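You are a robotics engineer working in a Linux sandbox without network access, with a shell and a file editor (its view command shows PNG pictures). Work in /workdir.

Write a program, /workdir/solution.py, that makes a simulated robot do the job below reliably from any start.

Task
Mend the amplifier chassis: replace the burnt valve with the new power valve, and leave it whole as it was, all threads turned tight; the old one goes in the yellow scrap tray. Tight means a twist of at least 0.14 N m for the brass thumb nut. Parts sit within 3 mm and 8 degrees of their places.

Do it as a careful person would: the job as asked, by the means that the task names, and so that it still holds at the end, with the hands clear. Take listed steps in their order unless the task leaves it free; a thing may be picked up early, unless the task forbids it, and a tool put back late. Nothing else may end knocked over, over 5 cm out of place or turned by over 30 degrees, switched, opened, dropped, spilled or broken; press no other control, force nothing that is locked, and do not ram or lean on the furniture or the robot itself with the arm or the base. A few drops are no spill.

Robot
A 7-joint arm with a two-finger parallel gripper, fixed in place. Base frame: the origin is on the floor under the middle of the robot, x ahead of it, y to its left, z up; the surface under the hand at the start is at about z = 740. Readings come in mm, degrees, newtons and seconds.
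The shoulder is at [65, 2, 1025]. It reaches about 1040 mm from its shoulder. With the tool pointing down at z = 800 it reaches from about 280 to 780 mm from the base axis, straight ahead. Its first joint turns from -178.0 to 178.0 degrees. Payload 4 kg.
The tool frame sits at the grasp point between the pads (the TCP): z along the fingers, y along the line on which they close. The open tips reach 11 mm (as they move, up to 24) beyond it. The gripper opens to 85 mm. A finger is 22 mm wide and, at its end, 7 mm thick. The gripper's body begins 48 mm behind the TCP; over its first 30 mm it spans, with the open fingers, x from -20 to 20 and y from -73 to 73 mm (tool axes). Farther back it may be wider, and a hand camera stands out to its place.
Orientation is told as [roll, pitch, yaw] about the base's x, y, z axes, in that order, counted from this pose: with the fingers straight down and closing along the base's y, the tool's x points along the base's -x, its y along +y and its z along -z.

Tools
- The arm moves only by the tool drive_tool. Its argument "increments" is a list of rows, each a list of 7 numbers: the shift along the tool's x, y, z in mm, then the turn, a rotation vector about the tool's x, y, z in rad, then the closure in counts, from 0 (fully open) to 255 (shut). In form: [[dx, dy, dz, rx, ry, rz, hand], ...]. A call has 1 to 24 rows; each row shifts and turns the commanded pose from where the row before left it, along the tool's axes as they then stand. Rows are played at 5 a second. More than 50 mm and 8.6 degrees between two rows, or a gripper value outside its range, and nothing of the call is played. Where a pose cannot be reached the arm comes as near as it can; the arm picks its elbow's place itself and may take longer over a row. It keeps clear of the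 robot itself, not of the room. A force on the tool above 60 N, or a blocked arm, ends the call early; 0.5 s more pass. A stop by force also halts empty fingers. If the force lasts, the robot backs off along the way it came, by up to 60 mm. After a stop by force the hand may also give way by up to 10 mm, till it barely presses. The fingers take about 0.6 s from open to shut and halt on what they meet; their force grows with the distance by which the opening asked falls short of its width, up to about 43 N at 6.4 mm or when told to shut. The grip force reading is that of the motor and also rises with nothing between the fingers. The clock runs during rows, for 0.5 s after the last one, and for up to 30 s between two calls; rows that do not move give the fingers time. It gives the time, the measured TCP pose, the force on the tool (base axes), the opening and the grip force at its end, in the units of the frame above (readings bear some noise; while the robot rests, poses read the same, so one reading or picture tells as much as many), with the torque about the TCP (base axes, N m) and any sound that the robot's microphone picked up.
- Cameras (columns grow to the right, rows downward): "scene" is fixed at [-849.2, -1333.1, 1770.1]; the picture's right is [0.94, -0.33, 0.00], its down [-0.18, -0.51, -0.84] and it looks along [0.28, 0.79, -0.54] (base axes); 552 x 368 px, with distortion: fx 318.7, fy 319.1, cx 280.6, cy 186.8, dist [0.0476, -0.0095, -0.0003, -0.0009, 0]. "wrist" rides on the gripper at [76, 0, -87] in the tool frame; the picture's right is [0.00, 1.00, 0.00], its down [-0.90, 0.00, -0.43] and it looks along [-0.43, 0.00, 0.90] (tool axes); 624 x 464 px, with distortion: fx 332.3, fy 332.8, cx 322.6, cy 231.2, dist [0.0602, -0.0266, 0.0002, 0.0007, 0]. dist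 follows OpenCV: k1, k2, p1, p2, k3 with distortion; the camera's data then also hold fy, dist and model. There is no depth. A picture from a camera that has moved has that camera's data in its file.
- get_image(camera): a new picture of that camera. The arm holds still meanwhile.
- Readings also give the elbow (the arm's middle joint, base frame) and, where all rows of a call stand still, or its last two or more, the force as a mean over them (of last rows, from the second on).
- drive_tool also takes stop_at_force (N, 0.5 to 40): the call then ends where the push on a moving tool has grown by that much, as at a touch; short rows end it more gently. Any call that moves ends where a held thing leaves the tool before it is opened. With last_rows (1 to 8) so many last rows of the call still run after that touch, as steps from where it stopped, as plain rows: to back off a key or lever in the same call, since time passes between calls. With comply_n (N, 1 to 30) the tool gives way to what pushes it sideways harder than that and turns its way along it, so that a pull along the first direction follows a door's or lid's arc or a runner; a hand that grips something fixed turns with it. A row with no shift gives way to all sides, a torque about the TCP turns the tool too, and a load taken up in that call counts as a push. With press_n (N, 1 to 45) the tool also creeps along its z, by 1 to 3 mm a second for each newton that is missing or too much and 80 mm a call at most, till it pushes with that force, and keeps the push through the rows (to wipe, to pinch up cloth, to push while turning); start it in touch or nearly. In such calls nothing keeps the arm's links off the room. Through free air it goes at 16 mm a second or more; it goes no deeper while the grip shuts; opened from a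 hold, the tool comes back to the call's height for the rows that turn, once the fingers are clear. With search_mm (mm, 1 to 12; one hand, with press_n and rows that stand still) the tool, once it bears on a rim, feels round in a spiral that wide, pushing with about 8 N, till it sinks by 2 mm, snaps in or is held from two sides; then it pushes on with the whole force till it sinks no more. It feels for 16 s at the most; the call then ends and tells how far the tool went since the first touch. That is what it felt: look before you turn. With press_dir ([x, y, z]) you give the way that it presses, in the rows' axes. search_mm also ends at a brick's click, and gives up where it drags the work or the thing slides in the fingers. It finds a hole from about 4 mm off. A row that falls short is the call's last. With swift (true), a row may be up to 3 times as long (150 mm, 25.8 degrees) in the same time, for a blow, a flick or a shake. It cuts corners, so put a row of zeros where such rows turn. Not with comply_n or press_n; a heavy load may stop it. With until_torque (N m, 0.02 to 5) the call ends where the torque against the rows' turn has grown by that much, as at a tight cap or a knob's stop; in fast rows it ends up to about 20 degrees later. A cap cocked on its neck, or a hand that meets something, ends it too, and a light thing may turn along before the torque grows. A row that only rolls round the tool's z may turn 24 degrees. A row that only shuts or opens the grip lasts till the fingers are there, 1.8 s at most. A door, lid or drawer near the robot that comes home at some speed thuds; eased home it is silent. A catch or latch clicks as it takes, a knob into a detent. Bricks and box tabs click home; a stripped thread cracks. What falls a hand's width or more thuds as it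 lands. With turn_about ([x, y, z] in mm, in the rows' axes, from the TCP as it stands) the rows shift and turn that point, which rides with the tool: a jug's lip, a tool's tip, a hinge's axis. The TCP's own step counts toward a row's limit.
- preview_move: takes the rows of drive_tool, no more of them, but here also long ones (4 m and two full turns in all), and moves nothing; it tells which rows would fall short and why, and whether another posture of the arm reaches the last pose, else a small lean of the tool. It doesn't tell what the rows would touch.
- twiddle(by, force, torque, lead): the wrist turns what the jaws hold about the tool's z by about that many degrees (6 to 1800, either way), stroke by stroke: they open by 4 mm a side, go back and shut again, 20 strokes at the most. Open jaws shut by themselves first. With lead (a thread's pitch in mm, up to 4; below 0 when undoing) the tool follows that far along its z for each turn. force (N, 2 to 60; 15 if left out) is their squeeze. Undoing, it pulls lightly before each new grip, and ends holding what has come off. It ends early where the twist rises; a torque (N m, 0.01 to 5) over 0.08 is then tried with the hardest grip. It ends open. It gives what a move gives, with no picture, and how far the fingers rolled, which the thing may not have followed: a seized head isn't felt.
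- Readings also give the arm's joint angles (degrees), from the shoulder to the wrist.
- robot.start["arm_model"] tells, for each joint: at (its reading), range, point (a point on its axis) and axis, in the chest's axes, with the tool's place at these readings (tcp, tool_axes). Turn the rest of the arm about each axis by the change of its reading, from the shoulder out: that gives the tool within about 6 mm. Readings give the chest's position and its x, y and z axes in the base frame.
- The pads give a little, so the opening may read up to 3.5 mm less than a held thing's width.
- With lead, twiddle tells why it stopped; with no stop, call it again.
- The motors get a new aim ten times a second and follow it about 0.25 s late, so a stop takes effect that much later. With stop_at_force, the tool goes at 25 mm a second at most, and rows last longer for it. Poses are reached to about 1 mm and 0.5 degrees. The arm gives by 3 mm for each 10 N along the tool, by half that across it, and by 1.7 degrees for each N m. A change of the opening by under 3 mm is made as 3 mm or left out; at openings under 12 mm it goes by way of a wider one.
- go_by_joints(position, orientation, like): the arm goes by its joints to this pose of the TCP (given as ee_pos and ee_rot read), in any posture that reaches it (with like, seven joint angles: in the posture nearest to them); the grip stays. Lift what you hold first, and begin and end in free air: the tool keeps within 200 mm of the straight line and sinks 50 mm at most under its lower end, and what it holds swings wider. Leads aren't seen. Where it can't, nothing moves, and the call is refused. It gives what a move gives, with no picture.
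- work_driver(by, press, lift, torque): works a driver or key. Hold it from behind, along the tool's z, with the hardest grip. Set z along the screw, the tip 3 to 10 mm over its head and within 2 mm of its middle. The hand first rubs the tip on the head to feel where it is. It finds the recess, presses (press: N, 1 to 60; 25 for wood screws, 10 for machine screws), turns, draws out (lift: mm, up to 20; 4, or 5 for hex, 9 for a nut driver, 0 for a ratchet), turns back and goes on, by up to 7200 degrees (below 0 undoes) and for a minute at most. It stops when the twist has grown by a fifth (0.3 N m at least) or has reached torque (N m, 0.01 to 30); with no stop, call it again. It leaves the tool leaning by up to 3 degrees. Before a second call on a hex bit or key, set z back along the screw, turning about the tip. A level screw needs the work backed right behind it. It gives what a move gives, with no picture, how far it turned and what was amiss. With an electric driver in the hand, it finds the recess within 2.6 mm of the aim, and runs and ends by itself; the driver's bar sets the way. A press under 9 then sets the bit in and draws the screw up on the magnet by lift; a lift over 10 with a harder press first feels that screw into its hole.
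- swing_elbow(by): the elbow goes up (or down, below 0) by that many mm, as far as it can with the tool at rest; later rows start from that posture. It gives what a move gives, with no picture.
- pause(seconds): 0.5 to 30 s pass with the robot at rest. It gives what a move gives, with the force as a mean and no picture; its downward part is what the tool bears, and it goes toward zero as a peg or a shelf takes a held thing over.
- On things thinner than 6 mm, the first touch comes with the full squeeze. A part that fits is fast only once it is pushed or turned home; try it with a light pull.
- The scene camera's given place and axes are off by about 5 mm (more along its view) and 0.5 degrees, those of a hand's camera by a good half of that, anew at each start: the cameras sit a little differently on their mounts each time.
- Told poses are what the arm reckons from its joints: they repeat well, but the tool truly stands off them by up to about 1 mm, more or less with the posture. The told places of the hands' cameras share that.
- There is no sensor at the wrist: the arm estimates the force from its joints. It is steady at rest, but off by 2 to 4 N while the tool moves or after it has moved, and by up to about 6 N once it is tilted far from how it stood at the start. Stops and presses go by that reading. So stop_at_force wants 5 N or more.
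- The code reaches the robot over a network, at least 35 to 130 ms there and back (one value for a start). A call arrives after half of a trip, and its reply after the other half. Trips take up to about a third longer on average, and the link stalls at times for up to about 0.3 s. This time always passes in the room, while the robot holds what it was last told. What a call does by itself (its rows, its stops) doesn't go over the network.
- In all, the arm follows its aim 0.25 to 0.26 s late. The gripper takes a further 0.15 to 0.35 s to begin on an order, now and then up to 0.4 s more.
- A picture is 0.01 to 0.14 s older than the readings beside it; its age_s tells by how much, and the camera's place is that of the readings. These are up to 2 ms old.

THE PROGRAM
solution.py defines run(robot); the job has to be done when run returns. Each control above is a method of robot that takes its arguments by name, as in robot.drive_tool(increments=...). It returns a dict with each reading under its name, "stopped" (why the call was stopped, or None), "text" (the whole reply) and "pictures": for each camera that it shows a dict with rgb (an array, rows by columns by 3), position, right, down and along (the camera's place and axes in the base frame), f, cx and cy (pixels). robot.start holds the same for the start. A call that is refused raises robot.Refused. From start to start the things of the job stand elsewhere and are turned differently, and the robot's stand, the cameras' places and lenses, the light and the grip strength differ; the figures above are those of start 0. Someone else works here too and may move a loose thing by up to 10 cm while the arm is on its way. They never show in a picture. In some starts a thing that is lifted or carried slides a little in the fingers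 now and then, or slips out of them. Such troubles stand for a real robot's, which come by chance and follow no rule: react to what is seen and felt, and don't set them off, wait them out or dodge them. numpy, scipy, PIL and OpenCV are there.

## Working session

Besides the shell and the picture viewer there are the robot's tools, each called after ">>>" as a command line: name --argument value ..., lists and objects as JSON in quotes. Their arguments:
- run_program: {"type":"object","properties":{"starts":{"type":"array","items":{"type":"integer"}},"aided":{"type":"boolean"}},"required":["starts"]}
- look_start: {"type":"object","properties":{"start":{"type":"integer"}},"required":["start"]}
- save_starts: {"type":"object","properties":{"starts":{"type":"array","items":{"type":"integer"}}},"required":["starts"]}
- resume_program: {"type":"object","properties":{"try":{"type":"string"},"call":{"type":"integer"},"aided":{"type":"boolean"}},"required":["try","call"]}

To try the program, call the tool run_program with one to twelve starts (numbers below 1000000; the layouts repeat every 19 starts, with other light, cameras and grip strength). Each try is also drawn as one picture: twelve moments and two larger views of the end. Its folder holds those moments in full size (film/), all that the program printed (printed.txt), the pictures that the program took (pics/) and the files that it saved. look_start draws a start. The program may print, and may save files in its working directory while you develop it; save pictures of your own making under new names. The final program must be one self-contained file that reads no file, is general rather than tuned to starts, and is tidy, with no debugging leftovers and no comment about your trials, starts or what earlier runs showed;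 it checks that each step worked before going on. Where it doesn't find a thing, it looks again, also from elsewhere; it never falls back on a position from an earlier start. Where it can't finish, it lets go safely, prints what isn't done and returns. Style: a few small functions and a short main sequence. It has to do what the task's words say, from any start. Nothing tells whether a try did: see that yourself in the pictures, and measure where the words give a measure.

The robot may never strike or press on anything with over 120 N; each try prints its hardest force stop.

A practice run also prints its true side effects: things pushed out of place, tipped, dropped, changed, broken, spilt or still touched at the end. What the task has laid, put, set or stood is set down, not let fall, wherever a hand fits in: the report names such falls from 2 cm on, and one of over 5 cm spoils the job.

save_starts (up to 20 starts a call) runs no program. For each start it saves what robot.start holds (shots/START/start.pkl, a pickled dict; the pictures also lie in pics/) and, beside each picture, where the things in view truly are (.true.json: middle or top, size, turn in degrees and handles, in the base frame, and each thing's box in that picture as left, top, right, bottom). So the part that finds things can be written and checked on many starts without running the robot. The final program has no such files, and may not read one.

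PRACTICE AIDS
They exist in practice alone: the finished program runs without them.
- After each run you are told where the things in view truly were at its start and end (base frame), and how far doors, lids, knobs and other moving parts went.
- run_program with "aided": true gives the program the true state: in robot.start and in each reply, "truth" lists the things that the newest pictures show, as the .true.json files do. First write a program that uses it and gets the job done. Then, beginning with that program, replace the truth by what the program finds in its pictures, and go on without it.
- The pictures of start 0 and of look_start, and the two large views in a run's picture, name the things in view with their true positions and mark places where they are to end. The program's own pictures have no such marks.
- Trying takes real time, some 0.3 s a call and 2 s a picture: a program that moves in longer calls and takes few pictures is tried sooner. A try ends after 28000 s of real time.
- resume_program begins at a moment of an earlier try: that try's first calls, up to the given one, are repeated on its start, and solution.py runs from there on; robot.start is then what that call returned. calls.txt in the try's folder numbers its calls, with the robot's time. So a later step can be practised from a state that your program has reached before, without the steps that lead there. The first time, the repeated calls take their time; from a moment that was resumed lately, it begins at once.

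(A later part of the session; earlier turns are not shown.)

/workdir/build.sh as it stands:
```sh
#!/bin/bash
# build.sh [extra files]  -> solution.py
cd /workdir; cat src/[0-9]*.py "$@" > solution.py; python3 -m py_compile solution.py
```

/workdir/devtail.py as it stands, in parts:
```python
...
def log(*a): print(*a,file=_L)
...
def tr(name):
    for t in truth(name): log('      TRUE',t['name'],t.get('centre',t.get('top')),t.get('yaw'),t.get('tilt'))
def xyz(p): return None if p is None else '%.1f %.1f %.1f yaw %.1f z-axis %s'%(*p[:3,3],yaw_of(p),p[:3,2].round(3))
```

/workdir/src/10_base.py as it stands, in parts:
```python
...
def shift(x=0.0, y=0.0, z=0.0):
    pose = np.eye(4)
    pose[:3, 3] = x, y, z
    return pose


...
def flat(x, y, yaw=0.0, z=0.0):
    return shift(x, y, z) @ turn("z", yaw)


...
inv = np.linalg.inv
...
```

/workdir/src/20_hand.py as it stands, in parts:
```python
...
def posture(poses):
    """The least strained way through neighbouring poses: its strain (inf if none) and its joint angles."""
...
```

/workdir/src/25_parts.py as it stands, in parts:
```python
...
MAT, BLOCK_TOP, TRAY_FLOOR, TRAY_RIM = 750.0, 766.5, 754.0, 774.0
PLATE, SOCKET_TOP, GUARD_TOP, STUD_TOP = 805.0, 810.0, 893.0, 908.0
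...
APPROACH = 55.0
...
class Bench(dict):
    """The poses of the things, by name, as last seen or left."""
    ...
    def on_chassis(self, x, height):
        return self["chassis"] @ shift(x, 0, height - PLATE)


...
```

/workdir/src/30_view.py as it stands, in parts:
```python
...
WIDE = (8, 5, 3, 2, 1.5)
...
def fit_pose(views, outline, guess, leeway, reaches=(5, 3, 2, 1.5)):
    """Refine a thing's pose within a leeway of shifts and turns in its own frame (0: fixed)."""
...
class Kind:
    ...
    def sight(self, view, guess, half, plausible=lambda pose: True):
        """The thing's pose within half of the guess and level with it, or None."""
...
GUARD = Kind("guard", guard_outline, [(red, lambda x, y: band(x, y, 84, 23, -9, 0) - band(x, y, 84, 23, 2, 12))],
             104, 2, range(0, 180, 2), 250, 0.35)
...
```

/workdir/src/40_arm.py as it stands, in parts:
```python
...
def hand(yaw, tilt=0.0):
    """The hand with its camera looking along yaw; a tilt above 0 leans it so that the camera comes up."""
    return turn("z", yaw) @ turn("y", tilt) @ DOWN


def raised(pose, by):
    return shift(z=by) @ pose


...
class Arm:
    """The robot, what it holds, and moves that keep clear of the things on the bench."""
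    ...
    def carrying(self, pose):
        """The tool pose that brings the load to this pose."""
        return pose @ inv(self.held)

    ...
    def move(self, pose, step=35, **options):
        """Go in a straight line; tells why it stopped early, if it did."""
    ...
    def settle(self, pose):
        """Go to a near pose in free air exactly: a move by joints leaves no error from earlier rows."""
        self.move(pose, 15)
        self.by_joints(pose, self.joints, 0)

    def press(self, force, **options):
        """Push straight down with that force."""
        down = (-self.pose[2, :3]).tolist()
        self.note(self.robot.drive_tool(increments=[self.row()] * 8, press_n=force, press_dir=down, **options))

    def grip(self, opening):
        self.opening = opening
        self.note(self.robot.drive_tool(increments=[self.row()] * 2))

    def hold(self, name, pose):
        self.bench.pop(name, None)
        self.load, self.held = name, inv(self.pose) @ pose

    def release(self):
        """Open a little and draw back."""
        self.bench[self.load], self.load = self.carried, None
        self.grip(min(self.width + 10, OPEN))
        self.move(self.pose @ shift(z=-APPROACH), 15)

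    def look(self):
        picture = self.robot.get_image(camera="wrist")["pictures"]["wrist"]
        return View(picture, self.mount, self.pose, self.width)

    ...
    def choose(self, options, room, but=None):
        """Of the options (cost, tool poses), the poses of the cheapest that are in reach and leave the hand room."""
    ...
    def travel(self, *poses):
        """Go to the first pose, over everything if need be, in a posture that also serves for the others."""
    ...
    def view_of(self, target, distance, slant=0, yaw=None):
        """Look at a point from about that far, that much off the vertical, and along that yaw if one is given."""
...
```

```bash
cd /workdir && cat src/30_view.py src/40_arm.py
```

```text
# ---------------------------------------------------------------- pictures

class View:
    """A picture of the hand camera, with the camera's pose corrected by its mounting error."""

    def __init__(self, picture, mount, tool, opening):
        self.rgb = cv2.GaussianBlur(picture["rgb"].astype(np.float32), (0, 0), 0.7)
        self.told = shift(*picture["position"])
        self.told[:3, :3] = Rotation.from_matrix(
            np.c_[picture["right"], picture["down"], picture["along"]]).as_matrix()
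        self.focal = np.array([picture["f"], picture.get("fy", picture["f"])])
        self.centre = np.array([picture["cx"], picture["cy"]])
        self.lens = picture.get("dist", np.zeros(5))
        self.tool, self.camera = tool, self.told @ twist(mount)
        self.blank_fingers(opening)

    def blank_fingers(self, opening):
        hidden = np.zeros(self.rgb.shape[:2], np.uint8)
        for low, high in finger_boxes(opening):
            corners = self.pixels(place(self.tool, list(product(*zip(low, high)))))
            cv2.fillConvexPoly(hidden, cv2.convexHull(np.int32(np.round(corners))), 1)
        self.rgb[cv2.dilate(hidden, np.ones((5, 5))) > 0] = np.nan

    def pixels(self, points, camera=None):
        local = place(inv(self.camera if camera is None else camera), points)
        xy = np.clip(local[..., :2] / np.maximum(local[..., 2:], 1.0), -1.6, 1.6)
        x, y = xy[..., 0], xy[..., 1]
        k1, k2, p1, p2, k3 = self.lens
        r2 = x * x + y * y
        bent = xy * (1 + r2 * (k1 + r2 * (k2 + r2 * k3)))[..., None]
        bent += np.stack([2 * p1 * x * y + p2 * (r2 + 2 * x * x), p1 * (r2 + 2 * y * y) + 2 * p2 * x * y], -1)
        return bent * self.focal + self.centre

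    def at_pixels(self, pixels):
        """The colours at a 2-D array of pixels; NaN outside the picture and on the fingers."""
        return cv2.remap(self.rgb, np.float32(pixels), None, cv2.INTER_LINEAR,
                         borderMode=cv2.BORDER_CONSTANT, borderValue=(np.nan,) * 3)

    def colours(self, points):
        return self.at_pixels(self.pixels(points))


def nearest_edges(view, curves, reach):
    """For each piece of the curves: the strongest edge within reach pixels, its normal and its strength."""
    a = view.pixels(np.vstack([curve[:-1] for curve in curves]))
    b = view.pixels(np.vstack([curve[1:] for curve in curves]))
    normal = (b - a)[:, ::-1] * (1, -1) / (norm(b - a, axis=1, keepdims=True) + 1e-9)
    steps = np.arange(-reach - 0.75, reach + 0.76, 0.25)
    profile = np.mean([view.at_pixels((a + (b - a) * part)[:, None] + steps[:, None] * normal[:, None])
                       for part in (0.2, 0.5, 0.8)], axis=0)
    profile = np.sqrt(profile + 4)
    slope = np.nan_to_num(norm(profile[:, 4:] - profile[:, :-4], axis=2))
    peak = (slope[:, 1:-1] >= slope[:, :-2]) & (slope[:, 1:-1] > slope[:, 2:])
    steps, slope = steps[3:-3], slope[:, 1:-1] * peak
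    best = np.argmax(slope * np.exp(-0.5 * (steps / reach) ** 2), axis=1)
    seen = np.isfinite(profile).all(axis=(1, 2))
    return (a + b) / 2 + steps[best, None] * normal, normal, np.where(seen, slope[np.arange(len(best)), best], np.nan)


def middles(curves):
    return np.vstack([(curve[:-1] + curve[1:]) / 2 for curve in curves])


WIDE = (8, 5, 3, 2, 1.5)


def fit_edges(views, outline, start, leeway, reaches=(5, 3, 2, 1.5)):
    """Adjust the numbers of outline(numbers, view) to the edges seen; also gives the share of it that is matched."""
    numbers = np.array(start, float)
    for reach in reaches:
        edges = [nearest_edges(view, outline(numbers, view), reach) for view in views]

        def misses(trial):
            across = [np.sum((view.pixels(middles(outline(trial, view))) - spot) * normal, axis=1)
                      * np.sqrt(np.clip(np.nan_to_num(strength) / 0.8, 0, 1))
                      for view, (spot, normal, strength) in zip(views, edges)]
            return np.r_[reach / 2 * np.arctan(np.concatenate(across) * 2 / reach), (trial - start) / leeway]

        numbers = least_squares(misses, numbers, max_nfev=8).x
    strength = np.concatenate([nearest_edges(view, outline(numbers, view), 1)[2] for view in views])
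    return numbers, np.sum(strength > 0.25) / max(np.isfinite(strength).sum(), 0.4 * len(strength))


def fit_pose(views, outline, guess, leeway, reaches=(5, 3, 2, 1.5)):
    """Refine a thing's pose within a leeway of shifts and turns in its own frame (0: fixed)."""
    free = np.flatnonzero(leeway)

    def posed(numbers):
        six = np.zeros(6)
        six[free] = numbers
        return guess @ twist(six)

    def curves(numbers, view):
        pose = posed(numbers)
        return [place(pose, curve) for curve in outline(place(inv(pose), view.camera[:3, 3]))]

    numbers, quality = fit_edges(views, curves, np.zeros(len(free)), np.array(leeway)[free], reaches)
    return posed(numbers), quality


def grid(half, pitch):
    axis = np.arange(-(half // pitch), half // pitch + 1) * float(pitch)
    return np.meshgrid(axis, axis)


def contrast(values, spread, full):
    """How far each value lies over those around it, from -1 to 1; 0 where nothing is seen."""
    seen = np.isfinite(values)
    mean = (cv2.GaussianBlur(np.nan_to_num(values), (0, 0), spread)
            / (cv2.GaussianBlur(np.float32(seen), (0, 0), spread) + 1e-6))
    return np.nan_to_num(np.clip((values - mean) / full, -1, 1))


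def band(x, y, half_x, half_y, inner, outer):
    """1 where a point lies between two distances from the border of a rectangle (inside is below 0)."""
    out = np.maximum(np.abs(x) - half_x, np.abs(y) - half_y)
    return 1.0 * ((out >= inner) & (out < outer))


def ring(x, y, inner, outer):
    return 1.0 * ((np.hypot(x, y) >= inner) & (np.hypot(x, y) < outer))


@dataclass
class Kind:
    """How a thing looks from above: its outline, and colour features with where they are high or low around it."""
    name: str
    outline: object
    cues: list
    size: float
    pitch: float
    yaws: range
    distance: float
    least: float

    def search(self, view, plane, half, count=1):
        """The best matches on a level plane, within half of its origin, as (score, pose)."""
        x, y = grid(half + self.size, self.pitch)
        colours = np.log(view.colours(place(plane, np.dstack([x, y, 0 * x]))) + 8).transpose(2, 0, 1)
        features = [np.float32(feature(*colours)) for feature, _ in self.cues]
        u, v = grid(self.size, self.pitch)
        best, best_yaw = np.full(x.shape, -1.0), np.zeros(x.shape)
        for yaw in self.yaws:
            c, s = np.cos(np.radians(yaw)), np.sin(np.radians(yaw))
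            score = np.min([correlate(feature, weights(c * u + s * v, c * v - s * u))
                            for feature, (_, weights) in zip(features, self.cues)], axis=0)
            best_yaw[score > best] = yaw
            best = np.maximum(best, score)
        best[np.maximum(np.abs(x), np.abs(y)) > half] = -1
        found = []
        for _ in range(count):
            at = np.unravel_index(np.argmax(best), best.shape)
            found.append((best[at], plane @ flat(x[at], y[at], best_yaw[at])))
            best[np.hypot(x - x[at], y - y[at]) < max(self.size / 5, 15)] = -1
        return found

    def sight(self, view, guess, half, plausible=lambda pose: True):
        """The thing's pose within half of the guess and level with it, or None."""
        best, most = None, 0
        for score, pose in self.search(view, guess, half, 4):
            if self.yaws.stop == 180:
                pose = facing(pose, yaw_of(guess))
            if score > self.least and plausible(pose):
                pose, quality = fit_pose([view], self.outline, pose, (10, 10, 0, 0, 0, 5 * (len(self.yaws) > 1)), WIDE)
                if quality > 0.5 and score + quality > most:
                    best, most = pose, score + quality
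        return best


def correlate(feature, weights):
    weights = np.where(weights > 0, weights / weights.clip(0).sum(), weights / (-weights).clip(0).sum()) / 2
    return cv2.filter2D(feature, -1, np.float32(weights), borderType=cv2.BORDER_CONSTANT)


def warm(r, g, b):
    return contrast(np.minimum(r - b, 0.5) + 0.3 * g.clip(4.2), 6, 0.1)


def yellow(r, g, b):
    return contrast(2 * g - b - 0.5 * r, 10, 0.25)


def red(r, g, b):
    return contrast(r - g, 12, 0.15)


def brown(r, g, b):
    return np.nan_to_num(np.clip(np.minimum((r - g - 0.1) / 0.05, (r - 2 * g + b + 0.04) / 0.04), -1, 1), nan=-1)


def dark(r, g, b):
    disc = cv2.getStructuringElement(cv2.MORPH_ELLIPSE, (21, 21))
    spots = cv2.morphologyEx(cv2.medianBlur(np.nan_to_num(g), 3), cv2.MORPH_BLACKHAT, disc)
    return np.clip(spots / 0.3 - 0.5, 0, 2) * np.nan_to_num(np.clip((0.5 - r + b) / 0.2, 0, 1))


BOARD = Kind("board", lambda eye: rectangle(0, 0, 0, 610, 300, 30),
             [(warm, lambda x, y: band(x, y, 305, 150, 0, 30) - band(x, y, 305, 150, -30, 0))],
             385, 6, range(0, 180, 2), 560, 0.4)
CHASSIS = Kind("chassis", chassis_outline,
               [(warm, lambda x, y: (band(x, y - 30, 130, 70, -12, 0) - band(x, y - 30, 130, 70, 3, 15)) * (y < 40)),
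                (lambda r, g, b: contrast(r + g - b, 12, 0.3),
                 lambda x, y: band(x, y - 15, 120, 15, -15, 0) - band(np.abs(x) - 92, y - 72, 28, 18, -18, 0))],
               190, 3, range(0, 360, 3), 330, 0.2)
BLOCK = Kind("block", block_outline, [(warm, lambda x, y: band(x, y, 26, 26, -8, 0) - band(x, y, 26, 26, 2, 8))],
             50, 2, range(-10, 11, 2), 220, 0.3)
TRAY = Kind("tray", lambda eye: rectangle(0, 0, 0, 130, 100),
            [(yellow, lambda x, y: band(x, y, 65, 50, -12, 0) - band(x, y, 65, 50, 3, 18))],
            110, 3, range(0, 180, 3), 300, 0.4)
GUARD = Kind("guard", guard_outline, [(red, lambda x, y: band(x, y, 84, 23, -9, 0) - band(x, y, 84, 23, 2, 12))],
             104, 2, range(0, 180, 2), 250, 0.35)
NUT = Kind("nut", nut_outline, [(yellow, lambda x, y: ring(x, y, 4, 10.5) - ring(x, y, 12.5, 18))],
           20, 1, range(1), 180, 0.3)
SOCKET = Kind("socket", socket_outline,
              [(lambda r, g, b: contrast(g, 10, 0.3), lambda x, y: ring(x, y, 5.5, 15) - ring(x, y, 0, 3.5))],
              16, 0.5, range(1), 180, 0.3)
SPARE = Kind("new valve", lambda eye: [place(LYING, curve) for curve in valve_outline(place(inv(LYING), eye))],
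             [(brown, lambda x, y: band(x + 21, y, 10, 15, -12, 0) - band(x - 10, y, 18, 10, -12, 0)
               - band(x + 21, y, 10, 15, 3, 9) * (np.abs(y) > 15)),
              (dark, lambda x, y: ring(x - 32, y, 0, 13) * (x > 33) - ring(x - 32, y, 17, 24) * (x > 28)
               - band(x - 14, y, 11, 8, -12, 0))],
             60, 1.5, range(0, 360, 4), 220, 0.1)


def with_stripe(view, valve):
    """The upright valve's pose turned so that its white stripe points along -y; None if the stripe is not in sight."""
    eye = bearing(place(inv(valve), view.camera[:3, 3]))
    angles = eye + np.arange(-90.0, 91.0)
    around = 15.4 * np.c_[np.cos(np.radians(angles)), np.sin(np.radians(angles)), 0 * angles]
    blue = np.median(view.colours(place(valve, [around + (0, 0, z) for z in range(4, 17)]))[..., 2], axis=0)
    blue = np.nan_to_num(blue, nan=255)
    ratio = (blue[14:-14] + 8) / (np.maximum(blue[:-28], blue[28:]) + 8)
    at = np.argmax(ratio)
    if not 1.6 < ratio[at] or np.isnan(view.colours(place(valve, [[around[at + 14] + (0, 0, 10)]]))).any():
        return None
    window = slice(at, at + 29)
    weights = np.clip(blue[window] - (blue[at + 14] + max(blue[at], blue[at + 28])) / 2, 0, None)
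    return valve @ turn("z", np.average(angles[window], weights=weights) + 90)


# ---------------------------------------------------------------- moving the arm

def hand(yaw, tilt=0.0):
    """The hand with its camera looking along yaw; a tilt above 0 leans it so that the camera comes up."""
    return turn("z", yaw) @ turn("y", tilt) @ DOWN


def raised(pose, by):
    return shift(z=by) @ pose


def outward(pose):
    return bearing(pose[:3, 3] - SHOULDER)


def viewpoint(target, distance, yaw, tilt):
    """The tool pose that shows the target a little above the picture's middle, clear of the fingers."""
    return shift(*target) @ hand(yaw, tilt) @ inv(CAMERA @ turn("y", 8) @ shift(z=distance))


def unlike(a, b):
    """How far two postures differ, leaving out turns of two joints in line that cancel."""
    d = a - b
    return max(abs(d[0] - d[2]), abs(d[0]) / 3, abs(d[1]), abs(d[4] + d[6]), abs(d[4]) / 2, abs(d[5]))


class Arm:
    """The robot, what it holds, and moves that keep clear of the things on the bench."""

    def __init__(self, robot, bench):
        self.robot, self.state, self.bench = robot, robot.start, bench
        self.aim, self.opening = self.pose, self.width
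        self.mount = np.zeros(6)
        self.load = self.held = None

    @property
    def pose(self):
        pose = shift(*self.state["ee_pos"])
        pose[:3, :3] = Rotation.from_euler("xyz", self.state["ee_rot"], degrees=True).as_matrix()
        return pose @ DOWN

    @property
    def width(self):
        return self.state["gripper_width"]

    @property
    def joints(self):
        return np.array(self.state["joint angles"])

    @property
    def carried(self):
        return self.pose @ self.held

    def carrying(self, pose):
        """The tool pose that brings the load to this pose."""
        return pose @ inv(self.held)

    def note(self, reply):
        self.state = reply
        far, turned = gap(self.aim, self.pose)
        if reply["stopped"] or far > 1.5 or turned > 1:
            self.aim = self.pose
        if self.load and (self.width < 10 or "left" in (reply["stopped"] or "")):
            self.bench[self.load], name, self.load = self.carried, self.load, None
            raise Failed(f"the {name} slipped out of the fingers")
        return reply["stopped"]

    def row(self, step=np.eye(4)):
        turned = Rotation.from_matrix(step[:3, :3]).as_rotvec()
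        return [*step[:3, 3].tolist(), *turned.tolist(), max(round(255 * (1 - self.opening / OPEN)), 0)]

    def move(self, pose, step=35, **options):
        """Go in a straight line; tells why it stopped early, if it did."""
        way = steps_between(self.aim, pose, step)
        for part in (way[i:i + 25] for i in range(0, len(way) - 1, 24)):
            rows, self.aim = [self.row(inv(a) @ b) for a, b in zip(part, part[1:])], part[-1]
            stopped = self.note(self.robot.drive_tool(increments=rows, **options))
            if stopped:
                return stopped
        return None

    def settle(self, pose):
        """Go to a near pose in free air exactly: a move by joints leaves no error from earlier rows."""
        self.move(pose, 15)
        self.by_joints(pose, self.joints, 0)

    def press(self, force, **options):
        """Push straight down with that force."""
        down = (-self.pose[2, :3]).tolist()
        self.note(self.robot.drive_tool(increments=[self.row()] * 8, press_n=force, press_dir=down, **options))

    def grip(self, opening):
        self.opening = opening
        self.note(self.robot.drive_tool(increments=[self.row()] * 2))

    def hold(self, name, pose):
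        self.bench.pop(name, None)
        self.load, self.held = name, inv(self.pose) @ pose

    def release(self):
        """Open a little and draw back."""
        self.bench[self.load], self.load = self.carried, None
        self.grip(min(self.width + 10, OPEN))
        self.move(self.pose @ shift(z=-APPROACH), 15)

    def look(self):
        picture = self.robot.get_image(camera="wrist")["pictures"]["wrist"]
        return View(picture, self.mount, self.pose, self.width)

    def points(self):
        points = hand_points(round(self.width))
        return np.vstack([points, place(self.held, POINTS[self.load.split()[-1]])]) if self.load else points

    def is_free(self, poses, points, room, but=None):
        solids = self.bench.solids(but)
        return all(clearance(pose, points, solids) >= room for pose in poses)

    def room(self, pose):
        return clearance(pose, self.points(), self.bench.solids())

    def gate(self, pose):
        """The pose over everything from which this one is reached in a straight line; None if there is none."""
        points, room = self.points(), min(8, self.room(pose) - 0.5)
        rise = max(0, CLEAR_HEIGHT - place(pose, points)[:, 2].min())
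        inward = unit((SHOULDER - pose[:3, 3]) * (1, 1, 0))
        for back in (0, 40, 80, 130, 180, 240):
            gate = raised(shift(*back * inward) @ pose, rise)
            way = steps_between(gate, pose, 20)
            if np.isfinite(posture(way)[0]) and self.is_free(way, points, room):
                return gate
        return None

    def choose(self, options, room, but=None):
        """Of the options (cost, tool poses), the poses of the cheapest that are in reach and leave the hand room."""
        ranked = []
        for cost, poses in options:
            strain, q = posture(poses)
            if np.isfinite(strain):
                ranked.append((cost + strain + np.abs(q[0] - self.joints).max() / 200, len(ranked), poses))
        bare = hand_points(round(self.width))
        for _, _, poses in sorted(ranked):
            if self.is_free(poses[::-1], bare, room, but) and self.room(poses[0]) > 2 and self.gate(poses[0]) is not None:
                return poses
        return None

    def goes_straight(self, pose, q):
        """Whether a straight move to the pose is free and leaves the arm near the posture q."""
        way = steps_between(self.pose, pose)
        strain, angles = posture(way)
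        return (np.isfinite(strain) and max(unlike(angles[0], self.joints), unlike(angles[-1], q)) < 45
                and self.is_free(way, self.points(), min(8, self.room(way[0]) - 1, self.room(pose) - 1)))

    def travel(self, *poses):
        """Go to the first pose, over everything if need be, in a posture that also serves for the others."""
        pose = poses[0]
        if not self.goes_straight(pose, posture(poses)[1][0]):
            leave, enter = self.gate(self.pose), self.gate(pose)
            if enter is None:
                raise Failed("there is no way to the next pose")
            if leave is not None and gap(leave, self.pose)[0] > 3:
                self.move(leave)
            q = posture([enter, *poses])[1][0]
            if self.goes_straight(enter, q):
                self.move(enter)
            if gap(self.pose, enter)[0] > 5 or gap(self.pose, enter)[1] > 3:
                self.swing(enter, q)
        if max(gap(self.pose, pose)) > 1.5:
            self.move(pose)
        if gap(self.pose, pose)[0] > 6 or gap(self.pose, pose)[1] > 4:
            raise Failed("the arm fell short of its pose")

    def swing(self, pose, q):
        """Go by the joints, by way of upright poses higher up if the direct way is too low or is refused."""
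        way = [tool_pose(angles) for angles in np.linspace(self.joints, q, 16)]
        if self.is_free(way, self.points(), 14) and self.by_joints(pose, q):
            return
        for here, angles in ((self.pose, self.joints), (pose, q)):
            roll = np.clip(angles[6] + angles[4] * np.cos(np.radians(angles[5])), -165, 165)
            upright = np.array([outward(here), 15, 0, 75, 0, 90, roll])
            self.by_joints(tool_pose(upright), upright)
        if not self.by_joints(pose, q):
            raise Failed("there is no way to the next pose")

    def by_joints(self, pose, q, splits=2):
        angles = Rotation.from_matrix((pose @ DOWN)[:3, :3]).as_euler("xyz", degrees=True)
        try:
            reply = self.robot.go_by_joints(position=pose[:3, 3].tolist(), orientation=angles.tolist(), like=q.tolist())
        except self.robot.Refused:
            half = (self.joints + q) / 2
            return splits > 0 and self.by_joints(tool_pose(half), half, splits - 1) and self.by_joints(pose, q, splits - 1)
        self.aim = pose
        self.note(reply)
        return True

    def view_of(self, target, distance, slant=0, yaw=None):
        """Look at a point from about that far, that much off the vertical, and along that yaw if one is given."""
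        poses = self.choose([(abs(abs(17.5 - tilt) - slant) / 8 + 3 * abs(scale - 1)
                              + (0 if yaw is None else abs(wrap(along - yaw)) / 20),
                              [viewpoint(target, distance * scale, along, tilt)])
                             for along in range(0, 360, 15) for tilt in range(-32, 49, 10) for scale in (0.85, 1, 1.25)], 15)
        if poses is None:
            raise Failed("there is no place to look from")
        self.travel(*poses)
        return self.look()
```

```bash
cd /workdir && cat devtail.py x2.py dev.py && cat t1.py
```

```text
# ---- development logging
import pickle as _pk, sys as _sys, time as _time
np.set_printoptions(precision=2,suppress=True,linewidth=200)
_look=Arm.look; _note=Arm.note; _N=[0]; _T=[None]; _L=open('log.txt','w',buffering=1)
def log(*a): print(*a,file=_L)
def _chain(n=4):
    f=_sys._getframe(2); out=[]
    while f and len(out)<n:
        if f.f_code.co_name not in ('<lambda>','run','_look2','_note2','_run_code','<module>','<listcomp>','attempt','main') and not f.f_code.co_name.startswith('_'): out.append(f.f_code.co_name)
        f=f.f_back
    return '<'.join(out)
def _look2(self):
    r=self.robot.get_image(camera='wrist'); pic=r['pictures']['wrist']; _T[0]=r.get('truth')
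    tag=_chain()
    _pk.dump(dict(pic={k:v for k,v in pic.items()},tool=self.pose,w=self.width,mount=self.mount,truth=_T[0],tag=tag,bench=dict(self.bench),load=self.load,held=self.held),open(f'v{_N[0]:03d}.pkl','wb'))
    log(f'  [look {_N[0]}] {tag}'); _N[0]+=1
    return View(pic,self.mount,self.pose,self.width)
def _note2(self,r):
    keys=('time_s','ee_pos','ee_rot','contact_force','torque','gripper_width','grip_force','joint angles','elbow','chest','joints allow','mean force')
    extra=' | '.join(l[:160] for l in r['text'].split('\n') if not l.startswith(keys))
    log('    t%.0f'%r['time_s'],_chain(3),r['ee_pos'],r['ee_rot'],'F',r['contact_force'],'Tz',r['torque'][2],'w',r['gripper_width'],'q',np.int32(r['joint angles']).tolist(),extra)
    return _note(self,r)
Arm.look=_look2; Arm.note=_note2
def truth(name):
    return [t for t in (_T[0] or []) if name in t['name']]
def tr(name):
    for t in truth(name): log('      TRUE',t['name'],t.get('centre',t.get('top')),t.get('yaw'),t.get('tilt'))
def xyz(p): return None if p is None else '%.1f %.1f %.1f yaw %.1f z-axis %s'%(*p[:3,3],yaw_of(p),p[:3,2].round(3))
def inhand(arm):
    v=arm.look(); p,q=fit_pose([v],valve_outline,arm.carried,(2,1,3,1.2,1.2,0),(12,8,5,3,2,1.5)); p=with_stripe(v,p)
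    log('  inhand change',xyz(inv(arm.carried)@p),round(q,2)); arm.hold('new valve',p); return v
def run(robot):
    bench=Bench(); arm=Arm(robot,bench); arm.opening=0
    arm.mount=np.array([2.35,-4.21,-2.18,-0.16,0.14,0.22])
    bench['chassis']=flat(408.3,-79.5,-124.75,PLATE); bench['good valve']=bench.on_chassis(-28,810)
    bench['block']=flat(511,-415.5,-100,BLOCK_TOP)
    arm.hold('new valve',flat(511.2,-415.6,-90,967.3))
    seat=bench.on_chassis(28,810)
    arm.travel(arm.carrying(raised(seat,40)),arm.carrying(seat))
    v=inhand(arm); s=SOCKET.sight(v,seat,10); log('socket',xyz(s),xyz(seat))
    if s is not None: seat=s
    H=arm.held
    for dx,dy,dyaw,search in ((0,0,0,0),(1.2,0,0,0),(-1.2,0,0,0),(0,-1.2,0,0),(0,1.2,0,0),(0,2.4,0,0),(0,0,4,0),(0,0,-4,0),(0,0,8,0),(2.5,0,0,4),(0,-3,4,4),(0,0,8,4)):
        log('TEST',dx,dy,dyaw,search)
        t=seat@flat(dx,dy,dyaw)
        arm.settle(arm.carrying(raised(t,17))); log('  hover',xyz(inv(raised(t,17))@arm.carried))
        if search: arm.press(25,search_mm=search); log('  searched',xyz(inv(seat)@arm.carried))
        else:
            arm.move(arm.carrying(raised(t,-3)),2,stop_at_force=8); log('  touch',xyz(inv(seat)@arm.carried))
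        arm.press(25)
        log('  end',xyz(inv(seat)@arm.carried))
        arm.move(arm.carrying(raised(t,30)),3)
    inhand(arm); tr('power')
    arm.settle(arm.carrying(raised(seat,17))); arm.press(25,search_mm=4); log('  end',xyz(inv(seat)@arm.carried))
    arm.press(25);log('  end',xyz(inv(seat)@arm.carried))
    arm.release(); arm.look(); tr('power')
import pickle,glob
exec(''.join(open(f).read() for f in sorted(glob.glob('/workdir/src/[0-9]*.py'))))
np.set_printoptions(precision=2,suppress=True,linewidth=160)
def tool_of(p,r):
    T=shift(*p); T[:3,:3]=Rotation.from_euler('xyz',r,degrees=True).as_matrix(); return T@DOWN
def old(run,i,mount=np.zeros(6),w=85.3):
    p,r,pic,tr=pickle.load(open(f'/workdir/runs/{run}/v{i:02d}.pkl','rb'))
    v=View(pic,mount,tool_of(p,r),w); v.raw=pic['rgb']; return v
def draw(v,curves,sc=3,crop=None,col=(0,255,0),raw=True,pad=25,size=None):
    px=[v.pixels(c) for c in curves]
    im=np.uint8(v.raw if raw else np.nan_to_num(v.rgb,nan=255))[...,::-1]
    if crop is None:
        a=np.vstack(px); crop=(*np.maximum(a.min(0)-pad,0).astype(int),*np.minimum(a.max(0)+pad,(624,464)).astype(int))
    x0,y0,x1,y1=crop
    if x1<=x0 or y1<=y0: x0,y0,x1,y1=0,0,624,464
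    if size: sc=size/max(x1-x0,y1-y0)
    im=cv2.resize(im[y0:y1,x0:x1],None,fx=sc,fy=sc,interpolation=cv2.INTER_CUBIC)
    for p in px:
        for q in ((p-(x0,y0)+.5)*sc-.5): cv2.circle(im,(int(q[0]*8),int(q[1]*8)),8,col,-1,cv2.LINE_AA,3)
    return im
def sheet(ims,cols,out='/workdir/pics/a.png'):
    h=max(i.shape[0] for i in ims);w=max(i.shape[1] for i in ims)
    W=np.zeros((h*((len(ims)+cols-1)//cols),w*cols,3),np.uint8)
    for k,i in enumerate(ims): W[k//cols*h:k//cols*h+i.shape[0],k%cols*w:k%cols*w+i.shape[1]]=i
    cv2.imwrite(out,W)
from truths import things
def shot(i):
    s=pickle.load(open(f'/workdir/shots/{i}/start.pkl','rb')); pic=s['pictures']['wrist']
    v=View(pic,np.zeros(6),tool_of(s['ee_pos'],s['ee_rot']),s['gripper_width']); v.raw=pic['rgb']; return v
def true_board(i):
    tr,y=things(i%19)['yellow scrap tray inside'][0]
    return flat(*tr[:2],y)@shift(-222,75)
def load(run,i,mount=None):
    d=pickle.load(open(glob.glob(f'/workdir/runs/{run}*')[0]+f'/v{i:03d}.pkl','rb')) if '_' not in run else pickle.load(open(f'/workdir/runs/{run}/v{i:03d}.pkl','rb'))
    v=View(d['pic'],d['mount'] if mount is None else mount,d['tool'],d['w']); v.raw=d['pic']['rgb']; v.truth=d['truth']; v.tag=d['tag']; v.w=d['w']; return v
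def nviews(run): return len(glob.glob(f'/workdir/runs/{run}/v[0-9][0-9][0-9].pkl'))
def plot(x,ys,w=450,h=200,ymax=255,xr=None):
    im=np.full((h,w,3),255,np.uint8); xr=xr or (x.min(),x.max())
    ys=np.asarray(ys).reshape(len(x),-1)
    for k in range(ys.shape[1]):
        ok=np.isfinite(ys[:,k]); cv2.polylines(im,[np.int32(np.c_[(x[ok]-xr[0])/(xr[1]-xr[0])*w,h-ys[ok,k]/ymax*h])],False,[(0,0,255),(0,160,0),(255,0,0),(0,0,0)][k%4])
    return im
from dev import *
nuts=np.array([[368,-137.3],[447.5,-22.5]])
views=[old('003_start0',i) for i in (1,4,5,6,7,8)]+[old('004_start0',i,w=w) for i,w in ((0,85),(4,35),(5,35))]
obs=[]
m0=np.array([3,0,0,0,0,0.])
for v in views:
    v.camera=v.told@twist(m0)
    for k,n in enumerate(nuts):
        x,q=fit_edges([v],lambda x,v:[circle(x[0],x[1],906,11)],n,10,(8,5,3,2,1.5))
        print(k,x,round(q,2))
        if q>.8: obs.append((v,k,v.pixels([[*x,906]])[0]))
def res(x):
    return np.concatenate([v.pixels([[*x[6+2*k:8+2*k],906]],v.told@twist(x[:6]))[0]-p for v,k,p in obs]+[x[:3]/3*.5,x[3:6]/.3*.5])
r=least_squares(res,np.r_[m0,nuts.ravel()]);print(r.x,norm(r.x[6:8]-r.x[8:]),r.fun)
np.save('m0.npy',r.x)
```

```bash
cd /workdir && sed -n '/^def find_board/,$p' runs/009_start1/solution.py | head -120; cat truths.py; ls runs/012_start0; tail -5 runs/012_start0/calls.txt; cat shots/0/pics/000_wrist.true.json 2>/dev/null | head -c 3500
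```

```text
def find_board(arm, bench):
    """Look around for the grey board; gives a view that shows all of it."""
    views = [arm.look()]
    start = bearing(arm.pose[:3, 3] - SHOULDER)
    sides = sorted(range(-120, 121, 40), key=lambda side: abs(side - start))
    for side in sides:
        score, board = BOARD.search(views[-1:], shift(z=MAT), 850)[0]
        target = board[:3, 3] if score > 0.25 else place(flat(*SHOULDER[:2], side), (550, 0, MAT))
        for _ in range(2):
            views.append(arm.view_of(target, 560))
            score, board = BOARD.search(views[-1:], shift(z=MAT), 850)[0]
            if score < 0.4:
                break
            board = facing(board, bearing(board[:3, 3] - SHOULDER) - 90)
            board, quality = fit_pose(views[-1:], lambda eye: rectangle(0, 0, 0, 610, 300, 30), board, LEVEL)
            if quality > 0.5 and norm(board[:3, 3] - target) < 60:
                bench.board = flat(*board[:2, 3], bearing(board[:2, 0]))
                return views[-1]
            target = board[:3, 3]
        views.append(arm.view_of(place(flat(*SHOULDER[:2], side), (550, 0, MAT)), 560))
    raise Failed("the amplifier board was not found")


# ---- development logging
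import pickle as _pk, sys as _sys, time as _time
np.set_printoptions(precision=2,suppress=True,linewidth=200)
_look=Arm.look; _note=Arm.note; _N=[0]; _T=[None]
def _chain(n=3):
    f=_sys._getframe(2); out=[]
    while f and len(out)<n:
        if f.f_code.co_name not in ('drive','move','<lambda>','run','_look2','_note2','_run_code','<module>','<listcomp>','attempt'): out.append(f.f_code.co_name)
        f=f.f_back
    return '<'.join(out)
def _look2(self):
    r=self.robot.get_image(camera='wrist'); pic=r['pictures']['wrist']; _T[0]=r.get('truth')
    tag=_chain()
    _pk.dump(dict(pic={k:v for k,v in pic.items()},tool=self.pose,w=self.width,mount=self.mount,truth=_T[0],tag=tag),open(f'v{_N[0]:03d}.pkl','wb'))
    print(f'  [look {_N[0]}] {tag}'); _N[0]+=1
    return View(pic,self.mount,self.pose,self.width)
def _note2(self,r):
    keys=('time_s','ee_pos','ee_rot','contact_force','torque','gripper_width','grip_force','joint angles','elbow','chest','joints allow','mean force')
    extra=' | '.join(l[:110] for l in r['text'].split('\n') if not l.startswith(keys))
    print('    t%.0f'%r['time_s'],_chain(),r['ee_pos'],r['ee_rot'],'F',r['contact_force'],'Tz',r['torque'][2],'w',r['gripper_width'],'q',np.int32(r['joint angles']).tolist(),extra)
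    return _note(self,r)
Arm.look=_look2; Arm.note=_note2
def truth(name):
    return [t for t in (_T[0] or []) if name in t['name']]
def tr(name):
    for t in truth(name): print('      TRUE',t['name'],t.get('centre',t.get('top')),t.get('yaw'),t.get('tilt'))
def xyz(p): return '%.1f %.1f %.1f yaw %.1f'%(*p[:3,3],bearing(p[:2,0]))
def run(robot):
    bench=Bench(); arm=Arm(robot,bench.solids)
    v=find_board(arm,bench); print('board',xyz(bench.board)); tr('board')
    s,g=GUARD.search([v],bench.board@shift(z=GUARD_TOP),300)[0]; g=facing(g,bearing(bench.board[:2,0])); print('guard',s,xyz(g)); tr('guard')
    s,t=TRAY.search([v],bench.board@shift(z=770),380)[0]; print('tray',s,xyz(t)); tr('tray')
    bench.chassis=flat(*g[:2,3],bearing(g[:2,0])); bench.things['g']=Solid(g,(90,30),910)
    v=arm.view_of(g[:3,3],280)
    blk=bench.board@BLOCK_ON_BOARD
    bench.things['v']=Solid(blk,(0,0),845,20)
    arm.view_of(place(blk,(10,35,0)),260,5); tr('power')
    arm.view_of(place(blk,(10,35,0)),220,40); tr('power')
import json,numpy as np
def things(i):
    th={}
    for c in ('wrist','scene'):
        for t in json.load(open(f'shots/{i}/pics/000_{c}.true.json'))['things']:
            th[(t['name'],tuple(t.get('centre',t.get('top'))))]=t
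    out={}
    for (n,c),t in th.items():
        if n=='power valve' and c[2]<820: n='spare'
        out.setdefault(n,[]).append((np.array(c),t['yaw']))
    return out
if __name__=='__main__':
    import cv2
    W=np.full((4*330,5*380,3),255,np.uint8)
    for i in range(19):
        t=things(i); tr,y=t['yellow scrap tray inside'][0]
        if i==6: y=-44
        a=np.radians(y); B=np.array([[np.cos(a),-np.sin(a)],[np.sin(a),np.cos(a)]])
        o=tr[:2]-B@[222,-75]
        f=lambda p: B.T@(np.array(p[:2])-o)
        ch,cy=t['amplifier chassis'][0]; sp,sy=t['spare'][0]
        blk=o+B@[205,60]
        print(i,'sh',f([60,0]).round(),'ch',f(ch).round(),cy-y,'spare',f(sp).round(),sp[2],(sy-y+180)%360-180,'dist blk %.0f sp %.0f ch %.0f tray %.0f'%tuple(np.linalg.norm(p[:2]-[60,0]) for p in (blk,sp,ch,tr)))
        px=lambda p:(int(i%5*380+190+p[0]*.4),int(i//5*330+90-p[1]*.4))
        def box(c,yaw,sx,sy,col):
            a=np.radians(yaw);M=np.array([[np.cos(a),-np.sin(a)],[np.sin(a),np.cos(a)]])
            cv2.polylines(W,[np.array([px(c+M@[u*sx/2,v*sy/2]) for u,v in((1,1),(1,-1),(-1,-1),(-1,1))])],True,col,1)
        box(np.zeros(2),0,610,300,(0,0,0));box(f(ch),cy-y,260,155,(255,0,0));box(f(tr),0,130,100,(0,200,200));box(np.array([205,60]),0,46,46,(0,100,200))
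        cv2.circle(W,px(f(sp)),6,(0,0,255),1);cv2.circle(W,px(f([60,0])),6,(0,0,0),-1);cv2.circle(W,px(f([60,0])),int(700*.4),(200,200,200),1)
        cv2.putText(W,str(i),px((-400,150)),0,.6,(0,0,0))
    cv2.imwrite('pics/a.png',W)
calls.txt
film
film.png
log.txt
pics
printed.txt
solution.py
v000.pkl
v001.pkl
v002.pkl
198 720.8 s drive_tool
199 723.0 s drive_tool
200 725.2 s drive_tool
201 726.5 s drive_tool
202 726.6 s get_image
{"time_s": 0.0, "things": [{"name": "amplifier chassis", "centre": [426.0, -92.0, 829.0], "size": [260.0, 155.0, 158.0], "yaw": -125.0, "tilt": 0, "foot_top_z": [750.0, 908.0], "box": [134, 74, 371, 290]}, {"name": "red valve guard", "centre": [408.0, -80.0, 885.0], "size": [168.0, 46.0, 17.0], "yaw": -125.0, "tilt": 0, "foot_top_z": [876.0, 893.0], "box": [171, 125, 336, 251]}, {"name": "power valve", "centre": [424.0, -57.0, 841.0], "size": [31.0, 31.0, 90.0], "yaw": -125.0, "tilt": 0, "foot_top_z": [796.0, 886.0], "box": [270, 172, 301, 215]}, {"name": "power valve", "centre": [510.0, -415.0, 798.0], "size": [31.0, 31.0, 90.0], "yaw": -90.0, "tilt": 0, "foot_top_z": [753.0, 843.0], "box": [-3, 222, 59, 265]}, {"name": "brass thumb nut", "centre": [447.0, -22.0, 900.0], "size": [22.0, 22.0, 13.0], "yaw": -125.0, "tilt": 0, "foot_top_z": [893.0, 906.0], "box": [304, 222, 325, 244]}, {"name": "brass thumb nut", "centre": [368.0, -137.0, 900.0], "size": [22.0, 22.0, 13.0], "yaw": -125.0, "tilt": 0, "foot_top_z": [893.0, 906.0], "box": [177, 144, 204, 169]}, {"name": "burnt valve", "centre": [392.0, -103.0, 841.0], "size": [31.0, 31.0, 90.0], "yaw": -125.0, "tilt": 0, "foot_top_z": [796.0, 886.0], "box": [224, 146, 262, 187]}, {"name": "yellow scrap tray inside", "top": [375.0, -432.0, 754.0], "size": [122.0, 92.0], "yaw": -90.0}, {"name": "amplifier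 board", "centre": [450.0, -210.0, 753.0], "size": [610.0, 300.0, 27.0], "yaw": -90.0, "tilt": 0, "foot_top_z": [740.0, 767.0], "box": [-3, 71, 408, 277]}]}
```

View /workdir/start0/pics/000_wrist.png

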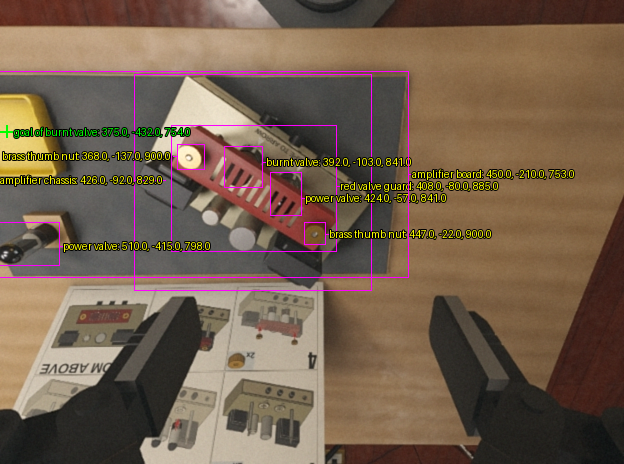

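View /workdir/start0/pics/000_scene.png

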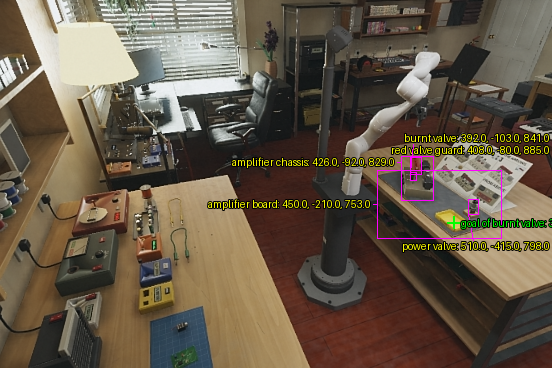

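```bash
cd /workdir && cat > x4.py <<'EOF'
def run(robot):
    bench=Bench(); arm=Arm(robot,bench)
    arm.mount=np.array([2.35,-4.21,-2.18,-0.16,0.14,0.22])
    bench['board']=flat(450,-210,-90,MAT)
    bench['chassis']=flat(408.3,-79.5,-124.75,PLATE); bench['good valve']=bench.on_chassis(-28,810); bench['new valve']=bench.on_chassis(28,810)
    bench['block']=flat(511,-415.5,-100,BLOCK_TOP)
    bench['left nut']=flat(371,-290,0,763); bench['right nut']=flat(432,-289,0,763)
    g=flat(530,-271,-100,767); bench['guard']=g
    arm.grip(62)
    v=arm.view_of(bench.on_chassis(0,STUD_TOP)[:3,3],200); tr('chassis')
    v=arm.view_of(g[:3,3],250); g=GUARD.sight(v,g,120); log('guard',xyz(g)); tr('guard'); bench['guard']=g
    seat=bench.on_chassis(0,GUARD_TOP)
    opts=[]
    for yaw in (0,180):
        G=shift(z=8)@hand(yaw)
        opts.append((posture([seat@G])[0],[g@G@shift(z=-APPROACH),g@G]))
    poses=arm.choose(opts,3,'guard'); G=inv(g)@poses[1]
    arm.travel(*poses)
    v=arm.look(); g2,q=fit_pose([v],guard_outline,g,(5,5,0,0,0,3),WIDE); log('pre',xyz(g2),q); g=g2
    arm.settle(g@G@shift(z=-APPROACH)); arm.move(g@G,10); arm.grip(0); arm.hold('guard',g)
    arm.move(raised(arm.aim,40),10)
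    def inh():
        v=arm.look(); p,q=fit_pose([v],guard_outline,arm.carried,(3,1,2,1,1,1),WIDE); log('  inhand',xyz(inv(arm.carried)@p),round(q,2)); log('  carried',xyz(p)); tr('guard'); arm.hold('guard',p)
    inh()
    arm.travel(arm.carrying(raised(seat,60)),arm.carrying(seat)); inh()
    for dx,dy,dyaw in ((0,0,0),(1,0,0),(-1,0,0),(0,1,0),(0,-1,0),(2,0,0),(0,-2,0),(0,0,1)):
        log('TEST',dx,dy,dyaw)
        t=seat@flat(dx,dy,dyaw)
        arm.settle(arm.carrying(raised(t,22))); log('  hover',xyz(inv(raised(t,22))@arm.carried))
        if (dx,dy,dyaw)==(0,0,0): inh()
        arm.move(arm.carrying(raised(t,-3)),2,stop_at_force=6); log('  touch',xyz(inv(seat)@arm.carried))
        if (inv(seat)@arm.carried)[2,3]>3:
            arm.press(8,search_mm=3); log('  searched',xyz(inv(seat)@arm.carried))
        arm.move(raised(arm.pose,26),3); inh()
    arm.settle(arm.carrying(raised(seat,22)))
    arm.move(arm.carrying(raised(seat,-3)),2,stop_at_force=6); log('  touch',xyz(inv(seat)@arm.carried))
    if (inv(seat)@arm.carried)[2,3]>3:
        arm.press(8,search_mm=3); log('  searched',xyz(inv(seat)@arm.carried))
    arm.release(); arm.look(); tr('guard'); tr('chassis')
EOF
./build.sh devtail.py x4.py
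```

```text
(no output)
```

>>> resume_program --try "012_start0" --call 202 --aided true

```text
start 0: the program ran to its end; ended at 832 s after 65 calls; force stops 0; side effects: none; picture: runs/013_start0/film.png
truly, at the start (base frame, mm): amplifier chassis middle [426.0, -92.0, 829.0], turned -125.0 degrees; red valve guard middle [408.0, -80.0, 885.0], turned -125.0 degrees; power valve middle [424.0, -57.0, 841.0], turned -125.0 degrees; power valve middle [510.0, -415.0, 798.0], turned -90.0 degrees; brass thumb nut middle [447.0, -22.0, 900.0], turned -125.0 degrees; brass thumb nut middle [368.0, -137.0, 900.0], turned -125.0 degrees; burnt valve middle [392.0, -103.0, 841.0], turned -125.0 degrees; yellow scrap tray inside top [375.0, -432.0, 754.0], turned -90.0 degrees; amplifier board middle [450.0, -210.0, 753.0], turned -90.0 degrees
truly, at the end (base frame, mm): amplifier chassis middle [425.0, -92.0, 829.0], turned -125.0 degrees; red valve guard middle [407.0, -80.0, 885.0], turned -124.0 degrees; power valve middle [423.0, -56.0, 841.0], turned -125.0 degrees; power valve middle [389.0, -101.0, 842.0], turned -125.0 degrees; brass thumb nut middle [432.0, -289.0, 756.0], turned 78.0 degrees; burnt valve middle [381.0, -428.0, 769.0], turned 137.0 degrees; yellow scrap tray inside top [375.0, -432.0, 754.0], turned -90.0 degrees; amplifier board middle [450.0, -210.0, 753.0], turned -90.0 degrees; amplifier leaflet middle [714.0, -222.0, 873.0], turned -90.0 degrees; yellow scrap tray middle [375.0, -432.0, 762.0], turned -90.0 degrees
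truly, parts that move: brown carton right bottom flap turns from 90 (shut) to 0 (open) degrees: 1 at the start, 1 to 1 on the way, 1 at the end; brown carton left bottom flap turns from 90 (shut) to 0 (open) degrees: -1.1 at the start, -1.1 to -1.1 on the way, -1.1 at the end
```

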